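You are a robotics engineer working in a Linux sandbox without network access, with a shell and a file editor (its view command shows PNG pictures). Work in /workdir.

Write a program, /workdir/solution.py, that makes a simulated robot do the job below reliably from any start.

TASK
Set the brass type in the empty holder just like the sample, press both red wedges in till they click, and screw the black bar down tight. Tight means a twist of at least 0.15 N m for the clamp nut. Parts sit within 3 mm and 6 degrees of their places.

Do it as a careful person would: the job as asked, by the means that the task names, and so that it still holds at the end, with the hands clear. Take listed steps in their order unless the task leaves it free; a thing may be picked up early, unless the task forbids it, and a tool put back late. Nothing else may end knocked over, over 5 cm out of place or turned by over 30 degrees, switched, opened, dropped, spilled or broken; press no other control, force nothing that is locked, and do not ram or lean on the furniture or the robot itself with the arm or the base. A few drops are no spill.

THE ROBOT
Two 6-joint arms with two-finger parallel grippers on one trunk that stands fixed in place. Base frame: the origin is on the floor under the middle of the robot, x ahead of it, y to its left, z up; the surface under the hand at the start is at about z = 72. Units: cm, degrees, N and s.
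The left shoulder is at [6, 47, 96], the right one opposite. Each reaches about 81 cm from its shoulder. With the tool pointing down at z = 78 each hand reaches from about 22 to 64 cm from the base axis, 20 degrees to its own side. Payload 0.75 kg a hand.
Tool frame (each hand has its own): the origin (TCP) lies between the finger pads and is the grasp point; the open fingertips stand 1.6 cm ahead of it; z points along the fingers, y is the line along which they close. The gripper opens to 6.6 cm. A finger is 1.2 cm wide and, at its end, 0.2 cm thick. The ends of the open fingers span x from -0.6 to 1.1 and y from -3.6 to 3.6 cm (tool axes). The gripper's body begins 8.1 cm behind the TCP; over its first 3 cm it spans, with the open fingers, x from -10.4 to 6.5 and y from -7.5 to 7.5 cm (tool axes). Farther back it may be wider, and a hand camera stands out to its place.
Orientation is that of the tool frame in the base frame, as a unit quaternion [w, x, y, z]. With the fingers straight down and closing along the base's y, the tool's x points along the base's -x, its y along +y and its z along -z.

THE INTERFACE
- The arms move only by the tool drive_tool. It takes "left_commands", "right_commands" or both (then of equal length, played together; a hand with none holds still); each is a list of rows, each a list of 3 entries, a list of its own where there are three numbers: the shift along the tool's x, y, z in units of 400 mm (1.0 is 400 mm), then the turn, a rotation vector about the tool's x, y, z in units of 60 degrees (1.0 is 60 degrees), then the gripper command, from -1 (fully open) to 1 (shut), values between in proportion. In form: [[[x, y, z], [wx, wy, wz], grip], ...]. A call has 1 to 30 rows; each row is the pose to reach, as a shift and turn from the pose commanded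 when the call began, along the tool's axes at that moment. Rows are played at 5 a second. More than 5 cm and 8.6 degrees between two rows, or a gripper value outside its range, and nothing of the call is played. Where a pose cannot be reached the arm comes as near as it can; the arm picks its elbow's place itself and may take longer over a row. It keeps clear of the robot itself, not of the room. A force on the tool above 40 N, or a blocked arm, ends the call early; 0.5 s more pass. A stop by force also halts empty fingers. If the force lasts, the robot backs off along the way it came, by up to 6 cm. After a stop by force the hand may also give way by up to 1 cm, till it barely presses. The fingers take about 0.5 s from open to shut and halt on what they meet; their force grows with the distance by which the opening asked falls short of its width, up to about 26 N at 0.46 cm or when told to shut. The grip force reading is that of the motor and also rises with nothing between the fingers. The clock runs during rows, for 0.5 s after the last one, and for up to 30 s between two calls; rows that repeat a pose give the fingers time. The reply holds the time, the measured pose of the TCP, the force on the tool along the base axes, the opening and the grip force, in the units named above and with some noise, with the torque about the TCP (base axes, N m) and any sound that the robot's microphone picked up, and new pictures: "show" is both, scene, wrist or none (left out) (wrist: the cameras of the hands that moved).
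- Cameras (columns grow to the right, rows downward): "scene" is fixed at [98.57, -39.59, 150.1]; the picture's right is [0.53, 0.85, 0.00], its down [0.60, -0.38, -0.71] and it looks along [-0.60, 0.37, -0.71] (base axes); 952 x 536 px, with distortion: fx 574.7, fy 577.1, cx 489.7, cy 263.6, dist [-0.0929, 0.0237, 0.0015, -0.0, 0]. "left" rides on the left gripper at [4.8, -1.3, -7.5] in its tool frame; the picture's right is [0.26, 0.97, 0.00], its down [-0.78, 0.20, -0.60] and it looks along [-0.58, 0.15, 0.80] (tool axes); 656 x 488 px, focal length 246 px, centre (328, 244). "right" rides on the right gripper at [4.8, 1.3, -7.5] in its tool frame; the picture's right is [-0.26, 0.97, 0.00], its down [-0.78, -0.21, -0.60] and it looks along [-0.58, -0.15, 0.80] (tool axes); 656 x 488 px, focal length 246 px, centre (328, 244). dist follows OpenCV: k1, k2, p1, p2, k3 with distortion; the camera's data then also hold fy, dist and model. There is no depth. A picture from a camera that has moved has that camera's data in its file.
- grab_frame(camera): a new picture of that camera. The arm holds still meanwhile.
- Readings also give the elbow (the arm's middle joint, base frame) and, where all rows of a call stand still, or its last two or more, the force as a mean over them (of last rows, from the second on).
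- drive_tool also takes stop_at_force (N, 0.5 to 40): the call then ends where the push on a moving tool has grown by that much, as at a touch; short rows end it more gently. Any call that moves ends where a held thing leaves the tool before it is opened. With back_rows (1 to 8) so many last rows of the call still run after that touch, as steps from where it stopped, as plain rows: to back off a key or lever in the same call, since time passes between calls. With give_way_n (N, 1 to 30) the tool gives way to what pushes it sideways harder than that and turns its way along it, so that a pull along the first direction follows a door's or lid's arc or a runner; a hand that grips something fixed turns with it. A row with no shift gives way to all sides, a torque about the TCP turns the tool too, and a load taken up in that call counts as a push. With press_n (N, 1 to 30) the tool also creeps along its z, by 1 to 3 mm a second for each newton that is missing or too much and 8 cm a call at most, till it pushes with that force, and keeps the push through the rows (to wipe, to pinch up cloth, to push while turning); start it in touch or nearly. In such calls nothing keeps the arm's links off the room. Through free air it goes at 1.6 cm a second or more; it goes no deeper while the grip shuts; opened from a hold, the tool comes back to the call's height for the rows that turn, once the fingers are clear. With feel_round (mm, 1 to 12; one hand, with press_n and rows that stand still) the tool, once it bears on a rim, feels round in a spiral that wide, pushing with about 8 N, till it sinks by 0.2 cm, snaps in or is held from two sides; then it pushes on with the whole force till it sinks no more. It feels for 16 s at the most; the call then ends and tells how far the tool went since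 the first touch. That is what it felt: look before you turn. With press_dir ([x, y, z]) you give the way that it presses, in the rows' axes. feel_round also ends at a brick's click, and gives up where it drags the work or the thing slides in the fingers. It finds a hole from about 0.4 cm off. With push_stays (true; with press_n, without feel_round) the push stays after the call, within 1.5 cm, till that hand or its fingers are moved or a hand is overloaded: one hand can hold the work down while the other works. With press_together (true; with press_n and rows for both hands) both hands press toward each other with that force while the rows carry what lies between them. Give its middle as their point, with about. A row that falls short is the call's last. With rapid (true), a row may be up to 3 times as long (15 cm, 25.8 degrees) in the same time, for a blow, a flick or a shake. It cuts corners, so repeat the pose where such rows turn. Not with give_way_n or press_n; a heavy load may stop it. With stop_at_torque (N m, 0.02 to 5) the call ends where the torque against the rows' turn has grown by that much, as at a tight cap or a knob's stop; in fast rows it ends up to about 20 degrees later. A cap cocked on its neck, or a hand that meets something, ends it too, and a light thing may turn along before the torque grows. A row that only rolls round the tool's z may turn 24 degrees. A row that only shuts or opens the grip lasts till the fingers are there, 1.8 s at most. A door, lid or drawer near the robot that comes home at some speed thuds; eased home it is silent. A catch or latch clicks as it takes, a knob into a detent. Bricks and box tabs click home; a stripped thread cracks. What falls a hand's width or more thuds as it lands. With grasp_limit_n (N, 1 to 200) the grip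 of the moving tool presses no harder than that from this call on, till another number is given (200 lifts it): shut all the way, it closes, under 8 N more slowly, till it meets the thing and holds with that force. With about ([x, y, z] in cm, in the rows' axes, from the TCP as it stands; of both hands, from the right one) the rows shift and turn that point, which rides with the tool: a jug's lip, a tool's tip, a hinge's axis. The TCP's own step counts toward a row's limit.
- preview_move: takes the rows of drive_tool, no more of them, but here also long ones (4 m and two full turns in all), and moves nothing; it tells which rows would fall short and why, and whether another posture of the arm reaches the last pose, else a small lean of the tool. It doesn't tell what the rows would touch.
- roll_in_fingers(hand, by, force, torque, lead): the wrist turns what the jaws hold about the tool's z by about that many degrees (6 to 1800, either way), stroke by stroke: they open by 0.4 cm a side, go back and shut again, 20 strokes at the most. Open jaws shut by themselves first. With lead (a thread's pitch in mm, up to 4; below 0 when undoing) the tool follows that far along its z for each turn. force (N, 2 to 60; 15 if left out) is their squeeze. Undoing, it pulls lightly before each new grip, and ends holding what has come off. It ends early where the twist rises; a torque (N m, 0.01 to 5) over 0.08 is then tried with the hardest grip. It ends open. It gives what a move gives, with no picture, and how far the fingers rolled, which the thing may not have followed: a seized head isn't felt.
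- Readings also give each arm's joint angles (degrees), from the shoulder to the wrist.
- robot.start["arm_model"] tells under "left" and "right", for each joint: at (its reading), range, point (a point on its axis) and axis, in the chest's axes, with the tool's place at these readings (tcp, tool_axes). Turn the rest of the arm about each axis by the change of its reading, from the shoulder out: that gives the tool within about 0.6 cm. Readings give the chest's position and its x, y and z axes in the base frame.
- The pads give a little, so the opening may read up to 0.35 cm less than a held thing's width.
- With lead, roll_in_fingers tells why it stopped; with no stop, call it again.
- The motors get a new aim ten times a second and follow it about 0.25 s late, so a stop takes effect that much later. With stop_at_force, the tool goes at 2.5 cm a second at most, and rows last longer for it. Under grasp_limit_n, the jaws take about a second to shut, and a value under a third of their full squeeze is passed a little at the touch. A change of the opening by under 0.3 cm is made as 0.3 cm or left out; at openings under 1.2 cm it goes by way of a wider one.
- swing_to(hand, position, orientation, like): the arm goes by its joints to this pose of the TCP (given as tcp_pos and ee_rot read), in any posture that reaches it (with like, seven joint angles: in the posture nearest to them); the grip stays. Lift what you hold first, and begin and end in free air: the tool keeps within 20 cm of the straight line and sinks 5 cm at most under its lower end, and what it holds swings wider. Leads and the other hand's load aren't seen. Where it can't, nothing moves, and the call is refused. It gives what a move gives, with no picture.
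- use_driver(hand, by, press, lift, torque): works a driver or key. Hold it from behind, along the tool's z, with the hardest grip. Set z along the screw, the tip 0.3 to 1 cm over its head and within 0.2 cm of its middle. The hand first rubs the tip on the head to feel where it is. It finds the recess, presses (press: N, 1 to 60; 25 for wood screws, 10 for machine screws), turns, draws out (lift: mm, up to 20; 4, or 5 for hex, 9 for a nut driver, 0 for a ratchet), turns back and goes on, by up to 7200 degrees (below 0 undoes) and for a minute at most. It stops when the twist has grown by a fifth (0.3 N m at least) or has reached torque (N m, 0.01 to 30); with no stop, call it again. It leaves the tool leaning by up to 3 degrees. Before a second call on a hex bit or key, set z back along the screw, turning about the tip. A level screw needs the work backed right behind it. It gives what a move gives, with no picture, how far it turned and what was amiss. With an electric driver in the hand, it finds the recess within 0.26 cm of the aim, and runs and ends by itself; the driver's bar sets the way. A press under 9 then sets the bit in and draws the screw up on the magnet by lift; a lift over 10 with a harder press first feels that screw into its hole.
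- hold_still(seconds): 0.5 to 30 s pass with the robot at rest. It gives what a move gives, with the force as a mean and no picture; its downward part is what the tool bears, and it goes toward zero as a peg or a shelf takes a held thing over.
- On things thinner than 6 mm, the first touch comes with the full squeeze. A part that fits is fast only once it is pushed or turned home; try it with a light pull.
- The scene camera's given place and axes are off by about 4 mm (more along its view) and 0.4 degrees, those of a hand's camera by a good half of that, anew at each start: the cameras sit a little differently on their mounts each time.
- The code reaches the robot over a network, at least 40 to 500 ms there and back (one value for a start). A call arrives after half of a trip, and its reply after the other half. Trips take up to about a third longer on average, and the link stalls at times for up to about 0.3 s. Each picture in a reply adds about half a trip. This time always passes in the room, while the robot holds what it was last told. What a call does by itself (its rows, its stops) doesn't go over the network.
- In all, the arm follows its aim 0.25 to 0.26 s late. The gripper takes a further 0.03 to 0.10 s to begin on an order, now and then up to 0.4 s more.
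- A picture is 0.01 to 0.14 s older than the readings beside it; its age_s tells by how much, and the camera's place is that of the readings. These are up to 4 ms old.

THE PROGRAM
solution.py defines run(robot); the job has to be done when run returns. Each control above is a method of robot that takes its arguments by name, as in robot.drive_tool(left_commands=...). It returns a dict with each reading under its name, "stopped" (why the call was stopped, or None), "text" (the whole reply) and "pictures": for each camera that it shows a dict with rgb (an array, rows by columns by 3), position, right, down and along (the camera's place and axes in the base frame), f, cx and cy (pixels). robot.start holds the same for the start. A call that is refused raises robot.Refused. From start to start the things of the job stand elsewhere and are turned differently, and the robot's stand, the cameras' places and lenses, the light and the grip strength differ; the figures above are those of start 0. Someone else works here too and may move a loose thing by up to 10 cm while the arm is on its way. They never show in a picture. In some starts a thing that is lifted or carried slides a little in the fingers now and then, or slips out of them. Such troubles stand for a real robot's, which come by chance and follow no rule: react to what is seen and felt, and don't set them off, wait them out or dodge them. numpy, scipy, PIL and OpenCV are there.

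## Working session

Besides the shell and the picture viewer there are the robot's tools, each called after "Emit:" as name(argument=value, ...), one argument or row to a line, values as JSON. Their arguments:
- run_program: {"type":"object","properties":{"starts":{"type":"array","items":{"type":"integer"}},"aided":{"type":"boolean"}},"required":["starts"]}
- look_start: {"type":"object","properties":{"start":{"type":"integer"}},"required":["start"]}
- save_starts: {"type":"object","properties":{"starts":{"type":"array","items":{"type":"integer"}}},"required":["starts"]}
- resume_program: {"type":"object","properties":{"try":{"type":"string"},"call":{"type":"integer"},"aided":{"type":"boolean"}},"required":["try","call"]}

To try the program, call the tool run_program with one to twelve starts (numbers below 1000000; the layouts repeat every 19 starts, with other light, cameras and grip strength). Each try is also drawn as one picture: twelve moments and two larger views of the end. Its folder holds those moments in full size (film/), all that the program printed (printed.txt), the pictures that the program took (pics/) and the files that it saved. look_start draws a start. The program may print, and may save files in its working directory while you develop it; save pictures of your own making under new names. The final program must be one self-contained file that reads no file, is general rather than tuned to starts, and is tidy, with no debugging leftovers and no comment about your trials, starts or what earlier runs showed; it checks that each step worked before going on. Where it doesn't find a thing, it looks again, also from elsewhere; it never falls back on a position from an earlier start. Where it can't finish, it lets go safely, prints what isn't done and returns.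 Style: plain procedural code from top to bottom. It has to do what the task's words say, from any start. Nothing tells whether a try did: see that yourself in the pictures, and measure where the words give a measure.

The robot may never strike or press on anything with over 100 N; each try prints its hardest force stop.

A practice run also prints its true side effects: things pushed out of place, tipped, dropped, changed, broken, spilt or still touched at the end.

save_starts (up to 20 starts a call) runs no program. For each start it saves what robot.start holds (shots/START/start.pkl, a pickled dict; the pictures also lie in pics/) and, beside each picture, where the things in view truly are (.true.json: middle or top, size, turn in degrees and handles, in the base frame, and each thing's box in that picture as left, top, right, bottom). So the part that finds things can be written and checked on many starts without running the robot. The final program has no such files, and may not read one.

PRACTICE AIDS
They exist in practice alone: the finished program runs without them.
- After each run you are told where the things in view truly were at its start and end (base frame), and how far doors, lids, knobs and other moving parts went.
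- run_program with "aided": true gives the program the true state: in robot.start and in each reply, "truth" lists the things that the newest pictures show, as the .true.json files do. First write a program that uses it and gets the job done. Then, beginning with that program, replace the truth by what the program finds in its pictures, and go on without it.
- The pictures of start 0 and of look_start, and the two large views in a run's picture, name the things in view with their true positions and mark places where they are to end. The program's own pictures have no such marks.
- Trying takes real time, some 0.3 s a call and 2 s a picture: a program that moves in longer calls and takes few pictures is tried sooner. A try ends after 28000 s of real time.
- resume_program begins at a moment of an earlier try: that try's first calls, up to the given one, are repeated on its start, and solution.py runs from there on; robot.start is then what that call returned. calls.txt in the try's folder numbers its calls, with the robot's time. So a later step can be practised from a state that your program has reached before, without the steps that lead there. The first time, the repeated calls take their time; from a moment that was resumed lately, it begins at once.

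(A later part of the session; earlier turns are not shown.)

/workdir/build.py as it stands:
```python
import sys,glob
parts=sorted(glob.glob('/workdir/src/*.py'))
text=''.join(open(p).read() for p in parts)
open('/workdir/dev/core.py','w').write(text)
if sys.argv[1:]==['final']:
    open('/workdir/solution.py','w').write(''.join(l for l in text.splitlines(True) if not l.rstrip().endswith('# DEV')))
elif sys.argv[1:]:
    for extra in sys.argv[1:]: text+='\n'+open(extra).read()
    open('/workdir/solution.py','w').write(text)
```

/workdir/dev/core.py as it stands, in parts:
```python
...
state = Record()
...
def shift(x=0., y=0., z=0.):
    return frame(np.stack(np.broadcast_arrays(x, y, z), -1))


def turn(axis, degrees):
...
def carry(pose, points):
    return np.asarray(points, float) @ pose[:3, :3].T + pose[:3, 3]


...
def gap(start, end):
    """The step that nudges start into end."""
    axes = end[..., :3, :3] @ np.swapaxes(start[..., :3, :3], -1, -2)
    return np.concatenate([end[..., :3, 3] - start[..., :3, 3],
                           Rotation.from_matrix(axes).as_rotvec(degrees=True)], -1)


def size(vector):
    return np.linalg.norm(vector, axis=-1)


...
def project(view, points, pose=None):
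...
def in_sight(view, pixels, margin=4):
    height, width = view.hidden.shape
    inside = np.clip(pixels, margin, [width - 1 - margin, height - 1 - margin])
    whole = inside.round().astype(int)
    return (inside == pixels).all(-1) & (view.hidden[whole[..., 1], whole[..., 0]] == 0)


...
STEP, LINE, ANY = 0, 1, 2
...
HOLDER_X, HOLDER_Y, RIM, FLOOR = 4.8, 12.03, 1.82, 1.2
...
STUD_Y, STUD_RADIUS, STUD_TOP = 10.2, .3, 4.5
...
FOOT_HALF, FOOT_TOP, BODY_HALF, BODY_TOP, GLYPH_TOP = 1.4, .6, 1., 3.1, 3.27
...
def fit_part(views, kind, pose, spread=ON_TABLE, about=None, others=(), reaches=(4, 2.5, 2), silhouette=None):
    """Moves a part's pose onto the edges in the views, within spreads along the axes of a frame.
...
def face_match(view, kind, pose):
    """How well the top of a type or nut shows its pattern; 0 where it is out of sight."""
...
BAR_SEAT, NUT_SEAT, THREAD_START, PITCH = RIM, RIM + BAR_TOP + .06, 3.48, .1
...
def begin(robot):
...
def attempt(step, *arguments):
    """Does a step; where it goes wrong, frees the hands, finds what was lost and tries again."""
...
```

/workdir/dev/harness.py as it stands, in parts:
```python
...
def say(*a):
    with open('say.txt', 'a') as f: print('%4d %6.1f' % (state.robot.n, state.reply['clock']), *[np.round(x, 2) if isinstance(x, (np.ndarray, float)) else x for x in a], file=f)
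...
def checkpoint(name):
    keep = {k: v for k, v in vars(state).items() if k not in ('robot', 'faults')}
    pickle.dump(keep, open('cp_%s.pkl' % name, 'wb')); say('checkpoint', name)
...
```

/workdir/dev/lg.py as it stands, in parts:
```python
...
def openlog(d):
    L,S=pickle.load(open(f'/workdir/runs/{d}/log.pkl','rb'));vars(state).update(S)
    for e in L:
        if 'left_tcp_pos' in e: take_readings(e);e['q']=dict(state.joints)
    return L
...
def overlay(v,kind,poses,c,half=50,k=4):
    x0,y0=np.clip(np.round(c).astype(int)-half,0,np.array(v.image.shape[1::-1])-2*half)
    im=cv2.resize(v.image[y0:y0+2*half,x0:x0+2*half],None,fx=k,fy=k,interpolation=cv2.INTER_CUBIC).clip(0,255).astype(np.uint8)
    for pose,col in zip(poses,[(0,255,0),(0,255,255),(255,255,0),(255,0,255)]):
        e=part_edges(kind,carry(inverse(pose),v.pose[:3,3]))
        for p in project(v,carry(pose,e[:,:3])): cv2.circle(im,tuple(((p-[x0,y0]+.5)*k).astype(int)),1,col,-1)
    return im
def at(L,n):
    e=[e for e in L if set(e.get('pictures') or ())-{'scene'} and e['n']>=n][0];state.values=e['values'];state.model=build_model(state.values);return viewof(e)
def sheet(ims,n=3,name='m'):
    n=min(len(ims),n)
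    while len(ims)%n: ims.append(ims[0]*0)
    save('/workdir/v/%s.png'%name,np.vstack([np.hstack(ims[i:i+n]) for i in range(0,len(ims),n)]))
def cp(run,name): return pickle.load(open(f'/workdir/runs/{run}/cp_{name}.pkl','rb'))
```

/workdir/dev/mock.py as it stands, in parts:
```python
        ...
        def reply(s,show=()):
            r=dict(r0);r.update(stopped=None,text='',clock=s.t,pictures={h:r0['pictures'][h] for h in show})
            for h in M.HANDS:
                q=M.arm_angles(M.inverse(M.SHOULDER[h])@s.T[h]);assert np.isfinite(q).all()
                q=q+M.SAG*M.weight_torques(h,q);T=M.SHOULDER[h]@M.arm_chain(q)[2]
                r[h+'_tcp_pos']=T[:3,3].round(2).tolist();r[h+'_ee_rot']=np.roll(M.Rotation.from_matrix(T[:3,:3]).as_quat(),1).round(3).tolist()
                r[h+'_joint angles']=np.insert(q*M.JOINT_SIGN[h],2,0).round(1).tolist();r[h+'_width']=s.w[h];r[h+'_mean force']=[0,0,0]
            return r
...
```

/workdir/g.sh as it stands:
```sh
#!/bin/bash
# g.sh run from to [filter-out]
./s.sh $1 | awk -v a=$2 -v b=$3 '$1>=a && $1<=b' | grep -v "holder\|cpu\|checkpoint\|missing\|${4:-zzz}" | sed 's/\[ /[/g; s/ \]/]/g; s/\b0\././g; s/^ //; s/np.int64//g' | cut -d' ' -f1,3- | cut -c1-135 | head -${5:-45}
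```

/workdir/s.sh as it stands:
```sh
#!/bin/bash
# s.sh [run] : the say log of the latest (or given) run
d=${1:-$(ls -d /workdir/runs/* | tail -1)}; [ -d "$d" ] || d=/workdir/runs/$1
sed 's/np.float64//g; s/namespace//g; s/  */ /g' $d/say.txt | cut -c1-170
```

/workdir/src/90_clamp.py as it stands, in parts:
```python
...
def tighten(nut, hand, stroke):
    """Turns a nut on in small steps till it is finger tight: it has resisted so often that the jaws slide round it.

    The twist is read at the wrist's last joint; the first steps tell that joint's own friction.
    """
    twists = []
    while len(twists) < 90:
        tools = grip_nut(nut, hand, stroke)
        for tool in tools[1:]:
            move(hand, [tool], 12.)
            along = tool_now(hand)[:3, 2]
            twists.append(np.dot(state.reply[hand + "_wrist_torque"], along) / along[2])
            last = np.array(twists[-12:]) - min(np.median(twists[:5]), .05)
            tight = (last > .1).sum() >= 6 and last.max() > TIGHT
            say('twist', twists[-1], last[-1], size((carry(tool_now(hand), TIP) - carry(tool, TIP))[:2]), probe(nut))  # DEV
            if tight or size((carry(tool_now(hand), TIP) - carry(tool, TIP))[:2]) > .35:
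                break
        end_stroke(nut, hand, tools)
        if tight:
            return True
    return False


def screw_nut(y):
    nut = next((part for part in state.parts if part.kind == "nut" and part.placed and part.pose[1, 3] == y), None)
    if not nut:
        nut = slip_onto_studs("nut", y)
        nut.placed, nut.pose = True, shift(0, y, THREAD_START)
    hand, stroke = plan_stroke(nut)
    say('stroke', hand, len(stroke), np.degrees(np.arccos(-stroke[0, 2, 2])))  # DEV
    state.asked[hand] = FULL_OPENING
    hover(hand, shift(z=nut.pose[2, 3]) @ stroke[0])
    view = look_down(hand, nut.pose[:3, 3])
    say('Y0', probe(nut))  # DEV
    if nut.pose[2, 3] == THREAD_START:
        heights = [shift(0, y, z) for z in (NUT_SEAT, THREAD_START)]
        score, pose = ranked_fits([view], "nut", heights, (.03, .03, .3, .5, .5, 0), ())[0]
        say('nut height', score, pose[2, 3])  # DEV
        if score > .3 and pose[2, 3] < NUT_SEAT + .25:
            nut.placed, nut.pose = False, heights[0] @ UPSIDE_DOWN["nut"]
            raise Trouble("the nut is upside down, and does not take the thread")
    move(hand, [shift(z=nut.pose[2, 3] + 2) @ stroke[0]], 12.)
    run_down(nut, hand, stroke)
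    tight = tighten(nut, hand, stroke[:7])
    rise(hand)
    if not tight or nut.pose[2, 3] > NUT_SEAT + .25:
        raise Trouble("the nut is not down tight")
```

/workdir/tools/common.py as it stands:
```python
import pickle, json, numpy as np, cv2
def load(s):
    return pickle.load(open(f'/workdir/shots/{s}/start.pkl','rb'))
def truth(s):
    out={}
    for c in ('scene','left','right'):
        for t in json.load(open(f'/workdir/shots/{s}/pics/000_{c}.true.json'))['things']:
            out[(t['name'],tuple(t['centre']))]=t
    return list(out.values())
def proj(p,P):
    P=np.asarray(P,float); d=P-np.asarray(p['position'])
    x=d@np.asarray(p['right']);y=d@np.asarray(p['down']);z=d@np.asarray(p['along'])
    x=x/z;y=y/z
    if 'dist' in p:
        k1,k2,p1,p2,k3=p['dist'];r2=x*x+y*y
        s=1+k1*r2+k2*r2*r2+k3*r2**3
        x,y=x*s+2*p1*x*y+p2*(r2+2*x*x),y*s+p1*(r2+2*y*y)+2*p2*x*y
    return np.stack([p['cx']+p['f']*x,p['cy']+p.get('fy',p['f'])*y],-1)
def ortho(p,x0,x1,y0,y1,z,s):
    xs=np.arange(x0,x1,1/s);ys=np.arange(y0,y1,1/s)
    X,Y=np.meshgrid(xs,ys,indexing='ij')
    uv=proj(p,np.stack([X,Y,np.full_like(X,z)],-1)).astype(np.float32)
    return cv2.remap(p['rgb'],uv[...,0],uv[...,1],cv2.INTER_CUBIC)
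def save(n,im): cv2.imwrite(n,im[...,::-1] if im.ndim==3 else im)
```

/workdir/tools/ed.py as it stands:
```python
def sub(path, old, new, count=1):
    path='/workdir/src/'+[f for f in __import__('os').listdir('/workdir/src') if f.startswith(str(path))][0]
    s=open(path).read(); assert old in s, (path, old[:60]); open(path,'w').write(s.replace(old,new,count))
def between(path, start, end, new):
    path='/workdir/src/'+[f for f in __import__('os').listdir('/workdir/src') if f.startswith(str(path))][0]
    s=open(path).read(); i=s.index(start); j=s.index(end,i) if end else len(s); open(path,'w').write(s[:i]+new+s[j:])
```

```bash
cd /workdir/tools && python - <<'EOF'
from ed import *
sub(90, '''    twists = []
    while len(twists) < 90:
        tools = grip_nut''', '''    for _ in range(15):
        tools = grip_nut''')
sub(90, '''            twists.append(np.dot(state.reply[hand + "_wrist_torque"], along) / along[2])
            last = np.array(twists[-12:]) - min(np.median(twists[:5]), .05)
''', '''            nut.twists.append(np.dot(state.reply[hand + "_wrist_torque"], along) / along[2])
            last = np.array(nut.twists[-12:]) - min(np.median(nut.twists[:5]), .05)
''')
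sub(90, "say('twist', twists[-1]", "say('twist', nut.twists[-1]")
sub(90, "nut.placed, nut.pose = True, shift(0, y, THREAD_START)", "nut.placed, nut.pose, nut.twists = True, shift(0, y, THREAD_START), []")
EOF
cd .. && cat > dev/e23.py <<'EOF'
def main(robot):
    begin(robot)
    attempt(get_bearings); attempt(find_everything); attempt(set_bar)
    for y in (-STUD_Y, STUD_Y):
        checkpoint('n%d' % (y > 0)); attempt(screw_nut, y)
    attempt(clear_hands)
EOF
python build.py dev/harness.py dev/e23.py; cat src/70* | sed -n '150,470p'
```

```text
        for hand, first in zip(HANDS, take):
            some = cheapest(first, 30) if rough else np.union1d(cheapest(first, 30), cheapest(first + 99 * ~ways.plain, 60))
            costs = at_stops(hand, ways, some) + first[some] + onward[:, None] + 3
            if costs.min(initial=np.inf) < best.cost:
                stop, way = np.unravel_index(costs.argmin(), costs.shape)
                best = Record(cost=costs.min(), hand=hand, grasp=ways.tool[some[way]], held=ways.held[some[way]],
                              width=ways.width[some[way]], play=play, stop=stops[stop])
        if take.min() < 3.5 and np.isfinite(best.cost):
            break
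    return best


def hover(hand, tool):
    """Brings the hand over a pose, at the height for travel."""
    height = max(TRAVEL_HEIGHT - carry(tool, riding_points(hand))[:, 2].min(), .5)
    joints = joints_for(hand, shift(z=height) @ tool)
    if joint_room(joints) < -1:
        raise Trouble("a pose is out of reach")
    travel(hand, joints)


def fit_in_hand(view, kind, tool, grasp):
    """The best of several fits round the grasp that is expected: a score, and the part's pose."""
    view = Record(**{**vars(view), "hidden": cv2.erode(view.hidden, np.ones((13, 13)))})
    tip, best = tool @ frame(TIP), (-1, None)
    others, silhouette = (obstacles(), CONTRAST) if kind == "wedge" else ((), None)
    spread, doubt = {"bar": ([.12, .08, .1, 3, 4, 1], .1), "nut": ([.15, .1, .1, .5, 1, .5], .15),
                     "wedge": ([.15, .1, .08, .3, .3, .3], .3)}.get(kind, ([.2, .12, .15, 1, .7, 1], .12))
    slides = [(x, z, 0, 0) for x, z in ((0, 0), (-.2, 0), (.2, 0), (0, .4), (-.45, 0), (.45, 0), (0, -.4), (-.4, .6), (.4, .6), (0, 1))]
    swings = [(x, z, swing, 0) for swing in (-8, 8, -16, 16, -26, 26) for x, z, _, _ in slides[:4]]
    pitches = [(0, 0, swing, pitch) for swing in (0, -6, 6) for pitch in (-2, 2, -4, 4, -6.5, 6.5) if kind == "bar"]
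    for tried, (y, (x, z, swing, pitch)) in enumerate(itertools.product((0, -.25, .25), slides + swings + pitches)):
        tipped = nudged(tip, np.r_[0, 0, 0, pitch * unit(np.cross(tip[:3, 1], (0, 0, 1)))])
        start = tipped @ shift(x, y, z) @ turn(1, swing) @ frame(-TIP) @ inverse(grasp)
        pose, share, misfit = fit_part([view], kind, start, spread, tip, others, (10, 5, 3, 2)[kind != "bar":], silhouette)
        slid = gap(tip, pose @ grasp @ frame(TIP))
        score = share * (1 - misfit) - doubt * (size(slid[:3]) + bool(swing) * (kind != "bar")) - .003 * size(slid[3:])
        best = max(best, (score, pose), key=lambda fit: fit[0])
        if tried >= 2 and best[0] > (.35 if y else .7):
            break
    return best


def see_in_hand(part, over_holder=False):
    """Finds out how a part now sits between the fingers. Over the holder, the grasp takes up the arm's error too."""
    hand = part.hand
    view = snap(hand)
    score, part.pose = fit_in_hand(view, part.kind, tool_now(hand), part.grasp)
    if score < .5 and part.kind in GLYPHS and not over_holder:
        other, pose = fit_in_hand(view, part.kind, tool_now(hand), turn(2, 180) @ part.grasp)
        score, part.pose = (other, pose @ turn(2, 180)) if other > score else (score, part.pose)
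    say('in hand', part.kind, score, state.opening[hand], gap(frame(TIP), inverse(tool_now(hand)) @ part.pose @ part.grasp @ frame(TIP)))  # DEV
    if score < .25 or state.opening[hand] < part.width - .6:
        state.missed.append((part.kind, part.grasp))
        raise Trouble("the " + part.kind + " is not in the hand as it should be")
    if over_holder:
        seen = inverse(view.pose) @ part.pose
        sight_holder(view, part.pose[:3, 3])
        part.pose = view.pose @ seen
    part.grasp = inverse(part.pose) @ tool_now(hand)


def sight_costs(hand, tools):
    """What it costs that the hand's camera looks at the fingertips aslant and not from straight above."""
    ray = tools[..., :3, :3] @ (TIP - MOUNT[hand][:3, 3])
    return 15 * (1 + ray[..., 2] / size(ray))


def take(part, plan):
    """Picks a part up, after a last look from just above. Tells whether it still lay where it was."""
    hand = plan.hand
    say('plan', part.kind, hand, float(plan.cost), gap(np.eye(4), part.pose), 'tilt', np.degrees(np.arccos(-(part.pose @ plan.grasp)[2, 2])), 'w', plan.width, plan.stop is not None and gap(np.eye(4), plan.stop))  # DEV
    state.asked[hand] = FULL_OPENING
    hover(hand, part.pose @ plan.grasp)
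    view = snap(hand)
    share, round_from_above = 0, part.kind == "nut" and abs(part.pose[2, 2]) > .7
    for x, y in ((0, 0), (.5, 0), (-.5, 0), (0, .5), (0, -.5)):
        if share < .7:
            fit = fit_part([view], part.kind, shift(x, y) @ part.pose, ON_TABLE * [1, 1, 4, 2, 2, not round_from_above],
                           others=obstacles(part), reaches=(12, 8, 5, 3, 2))
            pose, share = fit[:2] if fit[1] >= share else (pose, share)
    just_found = not beside_holder(part) or state.last_seen is not None and size(middle(part) - state.last_seen) < .4
    if share < .55 and not just_found:
        say('not there', share)  # DEV
        forget(part)
        take_stock(view)
        survey(state.last_seen)
        return False
    part.pose, state.last_seen = pose if share > .55 else part.pose, None
    tool = part.pose @ plan.grasp
    deeper = shift(z=-.35 * (part.kind == "nut")) @ tool
    state.asked[hand] = plan.width + plan.play
    move(hand, [shift(z=tool_now(hand)[2, 3] - tool[2, 3] - .3) @ tool, deeper])
    settle(hand, deeper)
    set_jaws(hand, 0, 4)
    if abs(state.opening[hand] - plan.width + .15) > .4:
        set_jaws(hand, plan.width + plan.play)
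        state.missed.append((part.kind, plan.grasp))
        forget(part)
        raise Trouble("the fingers missed the " + part.kind)
    off = carry(inverse(tool) @ tool_now(hand), TIP) - TIP
    part.grasp, part.hand, part.width, part.taken = plan.held @ shift(off[0], 0, off[2]), hand, plan.width, tool
    state.load[hand] = weight_of(part.kind)
    rise(hand)
    return True


def let_go(part, play=PLAY):
    hand = part.hand
    part.pose = tool_now(hand) @ inverse(part.grasp)
    part.hand, state.load[hand] = None, 0.
    set_jaws(hand, part.width + play)


def put_down(part, pose, checked=True):
    hand = part.hand
    hover(hand, pose @ part.grasp)
    if checked:
        see_in_hand(part)
    move(hand, [shift(z=.8) @ pose @ part.grasp, shift(z=-.25) @ pose @ part.grasp], 6.)
    let_go(part)
    part.pose, part.up = shift(*part.pose[:2, 3] - pose[:2, 3]) @ pose, pose[:3, 2] * size(part.up)
    rise(hand)


def loose_parts(kind):
    """The parts of a kind that are not yet in place; only those in the holder if there are any."""
    parts = [part for part in state.parts if part.kind == kind and not part.placed]
    return [part for part in parts if carry(part.pose, part_corners(kind))[:, 2].min() > .7] or parts


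def fetch(kind, goal_costs):
    """Gets a loose part of a kind into a hand, held in a way that suits its goal."""
    looks = 0
    survey()
    for _ in range(16):
        unclear = [part for part in loose_parts(kind) if kind == "wedge" and size(part.up) < .3 and looks < 8]
        if unclear and beside_holder(unclear[0]):
            take_stock(look(middle(unclear[0])[None], np.ones(1), 16)[0])
            survey(middle(unclear[0]))
            looks += 1
            continue
        plans = [(plan_grasp(part, goal_costs, not unclear and (kind == "wedge" or part.pose[2, 2] > .7)), part)
                 for part in loose_parts(kind)]
        plan, part = min(plans, key=lambda pair: pair[0].cost)
        upright = part.pose[2, 2] > .7
        if not np.isfinite(plan.cost):
            work_loose(part)
        elif take(part, plan):
            if plan.stop is None:
                return part
            put_down(part, plan.stop)
            if kind in GLYPHS and not upright and part.pose[2, 2] > .7:
                forget(part)
        survey(state.last_seen)
    raise Trouble("the " + kind + " could not be picked up")


def inspect(part, hand, seats, play, mishaps):
    """Tells whether a part has one of its proper poses in the holder, within a play, and notes its pose.

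    The hand that is over it looks first. In doubt, it is looked at from two more sides.
    """
    views = [look_down(hand, part.pose[:3, 3])]
    for enough in (.6, .55, .4):
        seated, astray = (ranked_fits(views[-2:], part.kind, guesses, spread, obstacles(part))[0]
                          for guesses, spread in ((seats, play), (mishaps, ANYHOW)))
        say('inspected', part.kind, seated[0], gap(seats[0], seated[1])[:3], astray[0], gap(seats[0], astray[1]).round(1))  # DEV
        alike = size(np.subtract(*(carry(fit[1], part_corners(part.kind)) for fit in (seated, astray)))).max() < .25
        if max(seated[0], astray[0] * alike) > max(enough, astray[0] - .1):
            part.pose = seated[1]
            return True
        if len(views) < 3:
            views.append(look_closely(middle(part) + (0, 0, 1), views[1:], obstacles(part)))
    part.pose = astray[1]
    if astray[0] < .45:
        forget(part)
    return False


def forget(part):
    """Drops a part from the list, so that it is sought anew."""
    state.parts = [other for other in state.parts if other is not part]
    state.last_seen = middle(part)


def free_hands():
    """Puts down whatever a hand still holds, and lifts both hands clear."""
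    for hand in HANDS:
        part = held_by(hand)
        set_jaws(hand, state.asked[hand] if part else max(state.asked[hand], state.opening[hand] + .6))
        if part:
            part.pose = tool_now(hand) @ inverse(part.grasp)
        if part and state.opening[hand] < part.width - .8:
            forget(part)
            state.load[hand] = 0.
        rise(hand)
        if held_by(hand):
            stops = resting_places(part)
            costs = pose_costs(hand, stops @ part.grasp, part.width + PLAY, obstacles(), 0.)
            put_down(part, stops[costs.argmin()] if np.isfinite(costs).any() else part.taken @ inverse(part.grasp), False)


FINGER_TURNS = np.array([turn(2, azimuth) @ turn(1, 180 - tilt) @ turn(2, roll) for azimuth in range(0, 360, 15)
                         for tilt in np.arange(0, 53, 7.5) for roll in range(0, 360, 15)])


def choose_finger(tools, costs_for):
    """The hand and the pose, out of many, that serve best to push a part with the shut fingertips."""
    costs = np.array([costs_for(hand) + (abs(state.joints[hand] - PARKED).max() < 8) * .3
                      + abs(np.nan_to_num(joints_for(hand, tools)) - state.joints[hand]).max(1) / 600 for hand in HANDS])
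    if not np.isfinite(costs).any():
        return None, None
    hand, way = np.unravel_index(costs.argmin(), costs.shape)
    say('finger', HANDS[hand], float(costs.min()), 'tilt', np.degrees(np.arccos(-tools[way, 2, 2])), joints_for(HANDS[hand], tools[way]))  # DEV
    return HANDS[hand], tools[way]


def poke_pose(part, point):
    """A hand, and a pose in which its shut fingertips bear on a point of a part from above."""
    tools = FINGER_TURNS.copy()
    tips = np.vstack([finger_corners(0, side)[0] for side in (-1, 1)]) @ np.swapaxes(tools[:, :3, :3], 1, 2)
    bearing = np.exp(-tips[..., 2:] / .15)
    tools[:, :3, 3] = point - np.c_[((tips * bearing).sum(1) / bearing.sum(1))[:, :2], tips[..., 2].min(1)]
    return choose_finger(tools, lambda hand: pose_costs(hand, tools, 0., obstacles(part), 0.)
                         + (np.nan_to_num(joints_for(hand, tools)[:, 1]) - 61).clip(0))


def shove_pose(part, azimuth, length):
    """A hand, and a pose in which its shut fingertips bear low on a part's side, to push it a length along.

    Of the bar, the higher end is pushed.
    """
    pose, corners = part.pose, part_corners(part.kind)[-8:]
    if part.kind == "bar":
        pose, corners = pose @ shift(9.6 * np.sign(pose[2, 0])), part_corners("bar")[:8] * (.13, 1, 1)
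    corners = carry(pose, corners)
    course = shift(*corners.mean(0)[:2], corners[:, 2].min()) @ turn(2, azimuth)
    low, high = (bound(carry(inverse(course), corners), 0) for bound in (np.min, np.max))
    tools = course @ shift(low[0], 0, 1) @ FINGER_TURNS @ frame(-TIP)
    turns = FINGER_TURNS[np.max([joint_room(joints_for(hand, tools)) for hand in HANDS], 0) > -3]
    spots = frame(grid(0, 0, .45 - high[1], high[1] - .45, 0, (high[1] - .45) / 1.01)[:, 0])
    tools = (shift(z=np.arange(.5, 1.5, .3))[:, None, None] @ spots[:, None] @ turns @ frame(-TIP)).reshape(-1, 4, 4)
    points = np.vstack([np.linspace(*finger_corners(0, side)[:2], 30)[:20, 2:].reshape(-1, 3) for side in (-1, 1)])
    x, y, z = np.moveaxis(np.float32(points @ np.swapaxes(tools[:, :3, :3], 1, 2) + tools[:, None, :3, 3]), -1, 0)
    x = np.where((abs(y) < high[1] + .1) & (z < high[2] + .15), x, -9)
    bearing = np.exp((x - x.max(1, keepdims=True)) / .05)
    side, height = ((values * bearing).sum(1) / bearing.sum(1) for values in (y, z))
    costs = 4 * (height - .6).clip(0) + abs(side) + 2 * (x.max(1) - x[:, [0, 1, 40, 41]].max(1))
    chosen = cheapest(np.where(height < min(1.7, high[2] - .3), costs, np.inf), 9000)
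    tools = course @ shift(low[0] - x.max(1)[chosen]) @ tools[chosen]
    before, after = (course @ shift(step) @ inverse(course) @ tools for step in (-.4, length + .1))
    say('shove options', len(chosen))  # DEV
    return choose_finger(tools, lambda hand: costs[chosen] + (
        pose_costs(hand, before, 0., obstacles(part), .05) + pose_costs(hand, after, 0., obstacles(part), .05)) / 2)


def reach_finger(hand, part, tool):
    """Brings shut fingertips to just above a pose. Gives what makes up for the arm's error there."""
    state.asked[hand] = FULL_OPENING
    hover(hand, tool)
    view = look_down(hand, part.pose[:3, 3])
    error = tool_now(hand) @ state.model.arms[hand].mount @ inverse(view.pose)
    set_jaws(hand, 0.)
    move(hand, [error @ shift(z=2.) @ tool, error @ shift(z=.5) @ tool], 6.)
    return error


def press(part, point, forces):
    """Presses down on a point of a part with one force after another. Gives the hand, and whether there was a click."""
    hand, tool = poke_pose(part, point)
    if not hand:
        raise Trouble("no finger can get at the " + part.kind)
    tool = reach_finger(hand, part, tool) @ tool
    settle(hand, shift(z=.3) @ tool, (.1, .1, .3, 9))
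    state.heard, push, clicked = "", np.zeros(3), False
    for force in forces:
        push[2] = -force
        move(hand, [tool], 6., [push], rest=2)
        miss = carry(tool, TIP) - carry(tool_now(hand), TIP)
        say('press', force, -miss, push[:2], state.joints[hand][1], state.heard)  # DEV
        clicked = "snap" in state.heard or "click" in state.heard
        if clicked or abs(miss[2]) > 1.2:
            break
        push = (push + 5 * miss).clip(-5, 5)
    move(hand, [shift(z=.5) @ tool_now(hand)], 3.)
    rise(hand)
    return hand, clicked


def shove(part, azimuth, length, force=1.):
    """Pushes a part a length along. Gives the hand, if one could get at it."""
    hand, tool = shove_pose(part, azimuth, length)
    if hand:
        way = turn(2, azimuth)[:3, 0]
        tool = reach_finger(hand, part, frame(-.4 * way) @ tool) @ tool
        move(hand, [frame(-.4 * way) @ tool], 6.)
        move(hand, [frame(length * way) @ tool] * 2, 2.5, [min(force, .7) * way, force * way], rest=2)
        say('shoved', gap(frame(length * way) @ tool @ frame(TIP), tool_now(hand) @ frame(TIP))[:3])  # DEV
        move(hand, [frame(max(length - .5, -.4) * way) @ shift(z=.2) @ tool])
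        part.pose = frame(length * way) @ part.pose
        rise(hand)
    return hand


def work_loose(part):
    """Pushes a part that no hand can take toward a place where one could."""
    pushes = []
    for azimuth, length in itertools.product(range(0, 360, 30), (.8, 1.6, 3.)):
        way = turn(2, azimuth)[:3, 0]
        if min(part_room(part, frame(share * length * way) @ shift(z=.3)) for share in (.5, 1)) > np.clip(part_room(part), -.15, 0):
            moved = Record(kind=part.kind, pose=frame(length * way) @ part.pose)
            cost = taking_costs(moved, grasps(part.kind), boxes=obstacles(part), least=-.1).min()
            pushes.append((min(cost, 30) + way[0] * length + state.random.uniform(), azimuth, length))
    for _, azimuth, length in sorted(pushes)[:12]:
        if shove(part, azimuth, length):
            say('worked loose', part.kind, azimuth, length)  # DEV
            return forget(part)
    raise Trouble("no hand can get at the " + part.kind)
```

```bash
cd /workdir && cat src/80*; grep -n "STEP" runs/069_start1033/say.txt | head -20
```

```text
# ---------------------------------------------------------------- the rows of type

def read_sample():
    """The places of all types in the holder, row by row, as the sample shows them. A row is read whole from one picture."""
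    rows, views, (x, y, _) = {ROW_X: None, -ROW_X: None}, [], state.sample[:3, 3]
    for _ in range(8):
        points = carry(state.sample, np.vstack([grid(row_x, row_x, -7, 6, FLOOR + GLYPH_TOP, 1)[0] for row_x in rows if not rows[row_x]]))
        views.append(look(points, np.ones(len(points)), 20, lambda eyes: unlike(views, points.mean(0), eyes).clip(0, .25))[0])
        finds = spot_faces(views[-1], list(GLYPHS), FLOOR, (x - 7, x + 7, y - 11, y + 11))
        for find in finds:
            find.pose = inverse(state.sample) @ find.pose
        for row_x in rows:
            row = sorted((find for find in finds if abs(find.pose[0, 3] - row_x) < 2 and find.match > .8), key=lambda find: find.pose[1, 3])
            widths = np.array([WIDTH[find.kind] for find in row])
            places = np.cumsum(widths) - widths / 2 - CHANNEL_END
            if abs(2 * CHANNEL_END - widths.sum() - WIDTH["wedge"]) < .6 and np.ptp(places - [find.pose[1, 3] for find in row]) < .45:
                rows[row_x] = [Record(kind=find.kind, x=row_x, y=place, yaw=90 * np.sign(find.pose[1, 0]), part=None)
                               for find, place in zip(row, places)]
        if all(rows.values()):
            return rows[ROW_X] + rows[-ROW_X]
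    raise Trouble("the sample could not be read")


def leaning(slot, lean, y, inward=0., lift=0., yaw=None):
    """A type's pose in its channel, tipped over one edge of its foot, which lies by the wall."""
    side = np.sign(lean) or 1
    edge = shift(slot.x + side * (CHANNEL_HALF - .06 - FOOT_TOP * np.sin(np.radians(abs(lean))) - inward), y, FLOOR + lift)
    return edge @ turn(1, lean) @ shift(-side * FOOT_HALF) @ turn(2, slot.yaw if yaw is None else yaw)


def slimmed(boxes, x):
    """Obstacles, with the types in one row made thinner: fingers may brush along these."""
    return [(pose, half - (0, .2 * (abs(pose[0, 3] - x) < .5 and pose[2, 3] > RIM), 0)) for pose, half in boxes]


def row_slack(x):
    """How far the last type in a row stands short of its place."""
    slots = [slot for slot in state.slots if slot.x == x and slot.part]
    return max(slots[-1].part.pose[1, 3] - slots[-1].y, 0) if slots else 0.


def ways_into_row(slot, hand, tools, widths, boxes):
    """Ways to bring a type into its row, and what each costs with each grasp.

    Held across the row, a type is slid home in the hand. Otherwise it is let go short of its place.
    """
    across, along = abs(tools[:, 1, 1]) > .95, abs(tools[:, 0, 1]) > .95
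    free = slot.y + row_slack(slot.x)
    room = CHANNEL_END - .15 - free - WIDTH[slot.kind] / 2
    ways, costs = [], []
    for yaw, lean, ahead in itertools.product((slot.yaw, -slot.yaw)[:1 + (slot.kind == "flower")], (-16, -24, 16), (.6, 1.3)):
        start = free + min(ahead, room)
        entry = pose_costs(hand, leaning(slot, lean, start, .6, .3, yaw) @ tools, widths, boxes) + ahead
        for rest, short in itertools.product(np.sign(lean) * np.array([0, 5, 9]), (0, start - slot.y)):
            some = np.flatnonzero(np.isfinite(entry) & (across | (short > 0)))
            some = some[joint_room(joints_for(hand, leaning(slot, rest, start, yaw=yaw) @ tools[some])) > 1]
            last = leaning(slot, rest, slot.y + short, yaw=yaw) @ tools[some]
            leaving = pose_costs(hand, last, widths[some] + .5 * (short > 0), boxes if short else slimmed(boxes, slot.x), 0)
            cost = np.full(len(tools), np.inf)
            cost[some] = (entry[some] + leaving) / 2 + abs(rest) / 8 + 3 * (short > 0) + 5 * along[some]
            ways.append(Record(yaw=yaw, lean=lean, start=start, rest=rest, short=short))
            costs.append(cost)
    return ways, np.array(costs)


def choose_way(part, ways_for, first_pose):
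    """Carries a part over the start of its best way, looks how it is held, and chooses the way anew."""
    ways, costs = ways_for(part.hand, part.grasp[None], np.array([part.width]), obstacles())
    way = ways[costs.argmin()]
    hover(part.hand, first_pose(way) @ part.grasp)
    see_in_hand(part, over_holder=True)
    ways, costs = ways_for(part.hand, part.grasp[None], np.array([part.width]), obstacles())
    say('way', costs.argmin(), way if isinstance(way, Record) else gap(np.eye(4), ways[costs.argmin()]), float(costs.min()))  # DEV
    return ways[costs.argmin()] if np.isfinite(costs.min()) else way


def inspect_type(slot, part, hand):
    """Makes sure that a type stands flat in its channel, the right way round, and notes where."""
    y, yaw = part.pose[1, 3], 90 * np.sign(part.pose[1, 0])
    seats = [leaning(slot, 0, y + step, .06, yaw=yaw) for step in (0, .5, -.5, 1., 1.6)]
    mishaps = [leaning(slot, lean, y + step, .3, yaw=yaw) for lean in (-14, 14) for step in (0, .6)]
    mishaps += [seats[0] @ turn(2, 180)] * (part.kind not in ("flower", "S")) + [shift(x, 0, RIM - FLOOR) @ seats[0] for x in (-.4, .4)]
    part.placed = inspect(part, hand, seats, (.06, .4, .03, .5, .5, 1.2), mishaps)
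    slot.part = part if part.placed else None
    if not part.placed:
        raise Trouble("the " + part.kind + " does not stand flat in its row")
    part.pose = leaning(slot, 0, part.pose[1, 3], yaw=yaw)


def check_rows():
    """Looks whether the types that were set still stand in their rows; any that does not is to be set anew."""
    slots = [slot for slot in state.slots if slot.part]
    for _ in range(2):
        if slots:
            view = look(np.array([carry(slot.part.pose, (0, 0, GLYPH_TOP)) for slot in slots]), np.ones(len(slots)), 19)[0]
            sight_holder(view, (0, 0, RIM))
            for find in spot_faces(view, list(GLYPHS), FLOOR, (-6, 6, -10, 10)):
                slots = [slot for slot in slots if slot.kind != find.kind or size(middle(slot.part) - middle(find)) > .5]
    say('rows in doubt', *[slot.kind for slot in slots])  # DEV
    for slot in slots:
        inspect_type(slot, slot.part, look(middle(slot.part)[None], np.ones(1), 16)[0].hand)


def fill_rows(count):
    """Makes sure that the first so many places are filled."""
    if state.rows_in_doubt:
        check_rows()
    state.rows_in_doubt = True
    for slot in state.slots[:count]:
        if not slot.part or slot is state.slots[count - 1]:
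            set_type(slot)
    state.rows_in_doubt = False


def set_type(slot):
    ways_for = functools.partial(ways_into_row, slot)
    if not slot.part:
        part = fetch(slot.kind, lambda *grasp: ways_for(*grasp)[1].min(0))
        hand = part.hand
        way = choose_way(part, ways_for, lambda way: leaning(slot, way.lean, way.start, .6, .35, way.yaw))
        side = np.sign(way.lean)
        entry = leaning(slot, way.lean, way.start, .6, .35, way.yaw) @ part.grasp
        move(hand, [shift(z=2.) @ entry, entry])
        poses = [leaning(slot, way.lean, way.start, 0, .3, way.yaw), leaning(slot, way.lean, way.start, yaw=way.yaw),
                 leaning(slot, way.rest, way.start, yaw=way.yaw)]
        move(hand, [pose @ part.grasp for pose in poses], 4., [(2 * side, 0, 0), (2 * side, 0, -3), (side, 0, -3)])
        say('down', gap(poses[-1], tool_now(hand) @ inverse(part.grasp)), state.opening[hand], state.joints[hand][1])  # DEV
        last = leaning(slot, way.rest, slot.y + way.short, yaw=way.yaw)
        if not way.short:
            move(hand, [last @ part.grasp] * 2, 4., [(0, 0, 0), (0, -4, -1)], rest=2)
            say('slid', gap(last, tool_now(hand) @ inverse(part.grasp)))  # DEV
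        move(hand, [tool_now(hand)], 4., [(0, 0, -.5) if way.short else (0, -1, -.5)], rest=0)
        let_go(part, .6 if way.short else PLAY)
        part.pose = leaning(slot, 0, part.pose[1, 3], yaw=way.yaw)
        rise(hand)
        inspect_type(slot, part, hand)
    for _ in range(2):
        if row_slack(slot.x) > .35:
            hand = shove(slot.part, -90, row_slack(slot.x), 2.)
            if hand:
                inspect_type(slot, slot.part, hand)
    for other in state.slots:
        if other.part and other.x == slot.x:
            other.part.pose[1, 3] = min(other.part.pose[1, 3], other.y + row_slack(slot.x))


# ---------------------------------------------------------------- the wedges

WEDGE_Y, WEDGE_PLAY = CHANNEL_END - .84, (.2, .1, .08, 2, 2, 4)


def ways_for_wedge(x, hand, tools, widths, boxes):
    """Poses in which a wedge, held across the row, is let go in its gap, and what each costs with each grasp."""
    boxes = boxes + [box(shift(x, WEDGE_Y - 1, FLOOR), (-1.5, -2, 1), (1.5, .15, BODY_TOP))]
    ways, costs, across = [], [], np.flatnonzero(abs(tools[:, 1, 1]) > .95)
    for yaw, lean in itertools.product((-90, 90), range(0, -31, -6)):
        ways.append(shift(x - WEDGE_HALF + lean / 200, WEDGE_Y, FLOOR + .2) @ turn(1, lean) @ shift(WEDGE_HALF) @ turn(2, yaw))
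        costs.append(np.full(len(tools), np.inf))
        costs[-1][across] = abs(lean) / 6 + pose_costs(hand, ways[-1] @ tools[across], widths[across] + .4, boxes, 0)
    return ways, np.array(costs)


def stand_wedge(part, seat):
    """Sets the near edge of a held wedge's foot on the floor of its gap, and lets it go little by little."""
    see_in_hand(part, over_holder=True)
    hand, axis = part.hand, part.pose[:3, 2]
    edge = np.array([0, -WEDGE_HALF * np.sign(part.pose[0, 1]), 0])
    goal = seat[:3, 3] + (max(-WEDGE_HALF - .03, .02 - CHANNEL_HALF - (RIM - FLOOR) * axis[0] / axis[2]), 0, 0)
    tool, edge = frame(goal - carry(part.pose, edge)) @ tool_now(hand), carry(inverse(part.grasp), edge)
    for _ in range(5):
        move(hand, [frame(.25 * axis) @ tool], 3.)
        settle(hand, frame(.15 * axis) @ tool, (.07, .15, .15, 9), edge)
        move(hand, [frame(-.1 * axis) @ tool] * 2, 3., [(0, 0, 0), (0, 0, -4)], rest=2)
        say('pushed', carry(tool_now(hand), edge) - goal)  # DEV
        ease(hand)
        miss = carry(tool_now(hand), edge) - goal
        say('lowered', miss, axis)  # DEV
        if abs(miss[0]) < .11 and miss[2] < .25:
            break
    for opening in np.arange(0, PLAY, .3):
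        set_jaws(hand, part.width + opening, 2)
    let_go(part)
    say('let go', carry(tool_now(hand), edge) - goal)  # DEV
    part.pose = seat
    rise(hand)


def inspect_wedge(part, hand, seat):
    """Makes sure that a wedge stands in its gap, the right way up."""
    mishaps = [nudged(seat, (0, y, z, lean, 0, 0)) @ flip for flip in (np.eye(4), UPSIDE_DOWN["wedge"])
               for y, z, lean in ((0, 0, 0), (.5, .6, 18), (.4, .6, 0), (-.2, .3, -18))]
    if not inspect(part, hand, [shift(x) @ seat for x in (0, -.3, .3)], WEDGE_PLAY, mishaps):
        part.up = np.zeros(3)
        raise Trouble("the wedge does not stand in its gap")


def centre_wedge(part, hand, seat):
    """Pushes a wedge across its gap till it stands upright in the middle."""
    guesses = [nudged(seat, (x, 0, -lean / 55, 0, lean, 0)) for x, lean in ((0, 0), (-.3, 0), (.3, 0), (.3, -10), (.3, -20))]
    for force in (0, 0, .4, .8, None):
        score, pose = ranked_fits([look_down(hand, seat[:3, 3])], "wedge", guesses, WEDGE_PLAY, obstacles(part))[0]
        if score > .3:
            part.pose = pose
        else:
            inspect_wedge(part, hand, seat)
        miss = part.pose[0, 3] - seat[0, 3]
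        say('centred', score, gap(seat, part.pose))  # DEV
        hand = abs(miss) > .16 and force is not None and shove(part, 180 * (miss > 0), abs(miss), force)
        if not hand:
            return


def set_wedge(x):
    """Packs a row with a wedge, stands the wedge in the gap behind it and presses it home."""
    ways_for = functools.partial(ways_for_wedge, x)
    fetch_wedge = functools.partial(fetch, "wedge", lambda *grasp: ways_for(*grasp)[1].min(0))
    if not all(slot.part for slot in state.slots):
        if not all(map(beside_holder, loose_parts("wedge"))):
            fetch_wedge()
            free_hands()
        fill_rows(len(state.slots))
    part = fetch_wedge()
    hand, aside = part.hand, shift(y=.4 + row_slack(x), z=.8)
    way = choose_way(part, ways_for, lambda way: aside @ way)
    move(hand, [shift(z=2.) @ aside @ way @ part.grasp, aside @ way @ part.grasp])
    move(hand, [shift(y=-.2, z=.8) @ way @ part.grasp] * 2, 3., [(0, 0, 0), (0, -3, 0)], rest=2)
    say('packed', gap(way, tool_now(hand) @ inverse(part.grasp)))  # DEV
    touch = np.clip(gap(way, tool_now(hand) @ inverse(part.grasp))[1], -.3, .1)
    for back in (.15, .35, -.05, .5):
        tool = shift(y=touch + back) @ way @ part.grasp
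        move(hand, [shift(z=.8) @ tool, tool], 3.)
        if gap(tool, tool_now(hand))[2] < .35:
            break
    for slot in state.slots:
        if slot.x == x:
            slot.part.pose[1, 3] = slot.y
    seat = shift(x, WEDGE_Y, FLOOR) @ turn(2, 90 * np.sign(way[1, 0]))
    stand_wedge(part, seat)
    for _ in range(2):
        centre_wedge(part, hand, seat)
        check_rows()
        hand, part.placed = press(part, carry(part.pose, (0, 0, WEDGE_TOP)), (3, 7, 11, 15, 18, 21, 24, 26, 28))
        if part.placed:
            part.pose = seat
            return
        inspect_wedge(part, hand, seat)
    part.up = np.zeros(3)
    raise Trouble("the wedge did not click")
2:   2    1.6 STEP -1 finding the holder and the sample
8:   4    4.6 STEP 0 finding the parts
23:  36   93.6 STEP 1 making room
26:  36   93.6 STEP 2 setting the K
40:  55  132.4 STEP 3 setting the E
52:  71  166.7 STEP 4 setting the E
64:  88  205.6 STEP 5 setting the P
83: 121  275.6 STEP 6 setting the S
95: 136  303.9 STEP 7 setting the flower
107: 151  335.3 STEP 8 setting the W
123: 170  371.4 STEP 9 setting the A
135: 187  404.5 STEP 10 setting the R
151: 207  444.9 STEP 11 setting the M
167: 228  485.8 STEP 12 setting the flower
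179: 243  516.8 STEP 13 pressing a wedge in
261: 417  859.1 STEP 14 pressing a wedge in
295: 483  994.2 STEP 15 laying the bar on
315: 508 1036.7 STEP 16 screwing a nut down
366: 596 1278.4 STEP 17 screwing a nut down
```

```bash
cd /workdir && ./g.sh 069_start1033 121 136 settled; cat > tools/t93.py <<'EOF'
import sys; sys.path.insert(0,'/workdir/dev')
from lg import *
L=openlog('069_start1033')
S=cp('069_start1033','s2')
print([(s.kind,s.yaw) for s in S['slots']])
p=[p for p in S['parts'] if p.kind=='S'][0]; print(gap(np.eye(4),p.pose),p.match,p.share,p.worth)
ims=[]
for e in L:
    if e['n']>137 or not set(e.get('pictures') or ())-{'scene'}: continue
    v=at(L,e['n'])
    c=project(v,carry(p.pose,(0,0,GLYPH_TOP)))
    if not in_sight(v,c[None])[0] or size(v.pose[:3,3]-p.pose[:3,3])>36: continue
    r=[]
    for f in (0,180):
        pose,share,mis=fit_part([v],'S',p.pose@turn(2,f),reaches=(6,4,2.5,2))
        r.append((round(face_match(v,'S',pose),3),round(share,2),round(mis,3)))
    print(e['n'],'dist %.1f'%size(v.pose[:3,3]-p.pose[:3,3]),r)
    ims.append(overlay(v,'S',[],c,30,5))
sheet(ims,4)
EOF
python tools/t93.py | sed 's/np.float64//g'
```

```text
121 inspected P .39 [.04 -. .01] .47 [.1 . . .2 -.4 .7]
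121 STEP 6 setting the S
121 plan S left 1.21 [-3.12 31.43 . .04 -. 22.33] tilt 14.99 w 2.0 False
128 in hand S .69 1.93 [-.06 .01 . .09 .01 .]
128 way 0 (yaw=(90.0), lean=-16, start=(2.254890809941287), rest=(0), short=0) .83
130 down [-.08 .07 .07 -.13 .11 .16] 1.93 57.15
131 slid [-.05 .03 .04 .19 .07 .18]
136 inspected S .64 [.01 .02 -.] .34 [. .6 .3 -1.1 -3.1 -1.6]
136 STEP 7 setting the flower
136 plan flower left .87 [-6.15 19.47 . .09 -.06 -99.68] tilt 7.48 w 2.0 False
[('K', (-90.0)), ('E', (-90.0)), ('E', (-90.0)), ('P', (-90.0)), ('S', (90.0)), ('flower', (-90.0)), ('W', (-90.0)), ('A', (-90.0)), ('R', (-90.0)), ('M', (-90.0)), ('flower', (-90.0))]
[-3.12 31.43  0.    0.04 -0.   22.33] 0.9525734851288965 0.9117647058823529 0.0407585345512742
3 dist 33.9 [(-0.119, (0.33), 0.349), (-0.148, (0.32), 0.354)]
16 dist 25.1 [(0.958, (0.96), 0.28), (0.89, (0.9), 0.335)]
18 dist 27.2 [(0.957, (0.87), 0.244), (0.876, (0.83), 0.285)]
36 dist 30.6 [(0.84, (0.72), 0.422), (0.827, (0.76), 0.431)]
58 dist 17.8 [(0.967, (0.83), 0.308), (0.869, (0.76), 0.352)]
123 dist 16.5 [(0.949, (0.63), 0.471), (0.912, (0.57), 0.516)]
```

```bash
cd /workdir && cat > tools/t94.py <<'EOF'
import sys,glob; sys.path.insert(0,'/workdir/dev')
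from lg import *
def both(v,pose):
    r=[]
    for f in (0,180):
        p,share,mis=fit_part([v],'S',pose@turn(2,f),reaches=(6,4,2.5,2))
        r.append((face_match(v,'S',p),share,mis,p))
    return r
for d in sorted(sum([glob.glob('/workdir/runs/%s*'%p) for p in sys.argv[1:]],[])):
    d=d.split('/')[-1]
    try: S=cp(d,'s1'); S7=cp(d,'s7')
    except Exception: continue
    L=openlog(d)
    steps={l.split()[3]:int(l.split()[0]) for l in open('/workdir/runs/%s/say.txt'%d) if ' STEP ' in l}
    p=[p for p in S['parts'] if p.kind=='S'][0]
    slot=S['slots'][4]
    places=[('smp',S['sample']@shift(slot.x,slot.y,FLOOR)@turn(2,-90),0,steps['1']),('loose',p.pose,0,steps['6']+4),('set',shift(slot.x,slot.y,FLOOR)@turn(2,-90),steps['7']-1,steps['8'])]
    out={k[0]:[] for k in places}
    for e in L:
        if e['n']>steps['8'] or not set(e.get('pictures') or ())-{'scene'}: continue
        v=at(L,e['n'])
        for name,pose,a,b in places:
            top=carry(pose,(0,0,GLYPH_TOP)); dist=size(v.pose[:3,3]-top)
            if a<=e['n']<=b and in_sight(v,project(v,top)[None],10)[0] and dist<27:
                r=both(v,pose)
                if max(r[0][0],r[1][0])>.8: out[name].append('%d:%d%+d'%(dist,100*r[0][0],100*(r[0][0]-r[1][0])))
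    print(d[-4:],int(slot.yaw),'|'.join(' '.join(v[:5]) for v in out.values()),flush=True)
    del L
EOF
python tools/t94.py 069 065
```

```text
1026 -90 |21:96+5 25:95+12 20:95+4 17:98+6 24:96+7|12:96+4 12:95+4
1027 -90 20:92+4|21:96+5 23:96+9 14:95+8 23:95+11 20:94+6|12:94+9 13:93+6 12:93+8
1028 -90 21:94+6 19:94+6 24:92+2|21:93+4 21:94+12 14:94+12 14:93+6 21:93+7|12:95+5 14:89+12 12:94+5
1029 -90 20:92+9 22:92+9 25:92+10 18:91+28|23:95+12 23:96+10 26:97+11 23:96+7 17:94+6|12:96+10 13:93+10 17:94+5 14:87+7
1030 -90 |25:95+11 22:96+6 20:94+9 18:94+11 16:83+19|12:91+11 13:90+7
1031 -90 21:96+61 24:-4-90|22:97+6 23:96+7 17:92+4 20:95+7 18:95+9|11:95+8 13:93+6 12:93+6
1032 -90 20:82+14 21:97+5|17:92+5 12:90+11|11:86+12 13:91+7 11:88+10
1034 -90 25:95+9|21:94+5 18:94+2 12:95+10|11:93+7 12:90+5
1035 -90 21:36-47|23:97+11 14:94+9 18:97+5 25:95+8 17:94+13|13:93+8 13:96+8 14:92+3 12:92+2
1036 -90 22:97+42|21:95+10 22:97+6 19:96+8 18:98+12 19:94+7|12:94+7 12:86+0
1037 -90 25:95+7|23:98+8 24:94+6 16:98+7 13:96+8|11:92+10 13:95+5 12:95+9
1033 90 20:27-61 19:92+3 21:92+7 22:94+10|21:95+6 24:95+8 14:96+9 13:94+3|12:84-9 12:85-5
1038 -90 |22:97+8 19:98+6 13:95+6|12:95+4 12:94+6
1039 -90 21:91+4|23:94+11 25:97+9 16:95+9 20:95+7 16:93+10|11:92+6 12:93+10 13:95+8 12:93+5
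1040 -90 |22:96+10 24:96+6 21:95+6 21:93+6 21:95+4|12:96+7 13:96+8 12:92+7 13:93+6 12:93+1
1041 -90 19:94+25 22:93+5|22:95+14 13:96+9|12:94+10 13:95+6 11:94+11
1042 -90 |15:96+9 18:89+3 12:97+6|13:96+7 14:92+6 13:93+6 14:94+5 13:94+2
1043 -90 |13:94+5|12:91+5 14:92+10 12:91+17
1044 -90 22:95+72 25:92+7|26:94+17 14:92+11 23:95+8 12:93+6|12:95+8
1048 -90 |23:97+10 24:94+5 17:97+7 13:95+3|12:88+8 13:95+8 16:92+4 14:88+3
1052 -90 19:91+91|21:96+8 20:93+9 14:95+9 24:97+11 14:97+7|11:93+11 12:89+3
1058 -90 25:92+3|23:96+12 24:96+12 16:96+5 15:95+13 12:96+9|10:84+14 13:97+11 13:92+10 14:97+8 12:94+2
2004 -90 21:92+5 19:95+6|23:96+8 14:95+6 24:97+8 17:98+8 16:97+6|13:93+4 13:96+9 14:88+3 12:92+0
```

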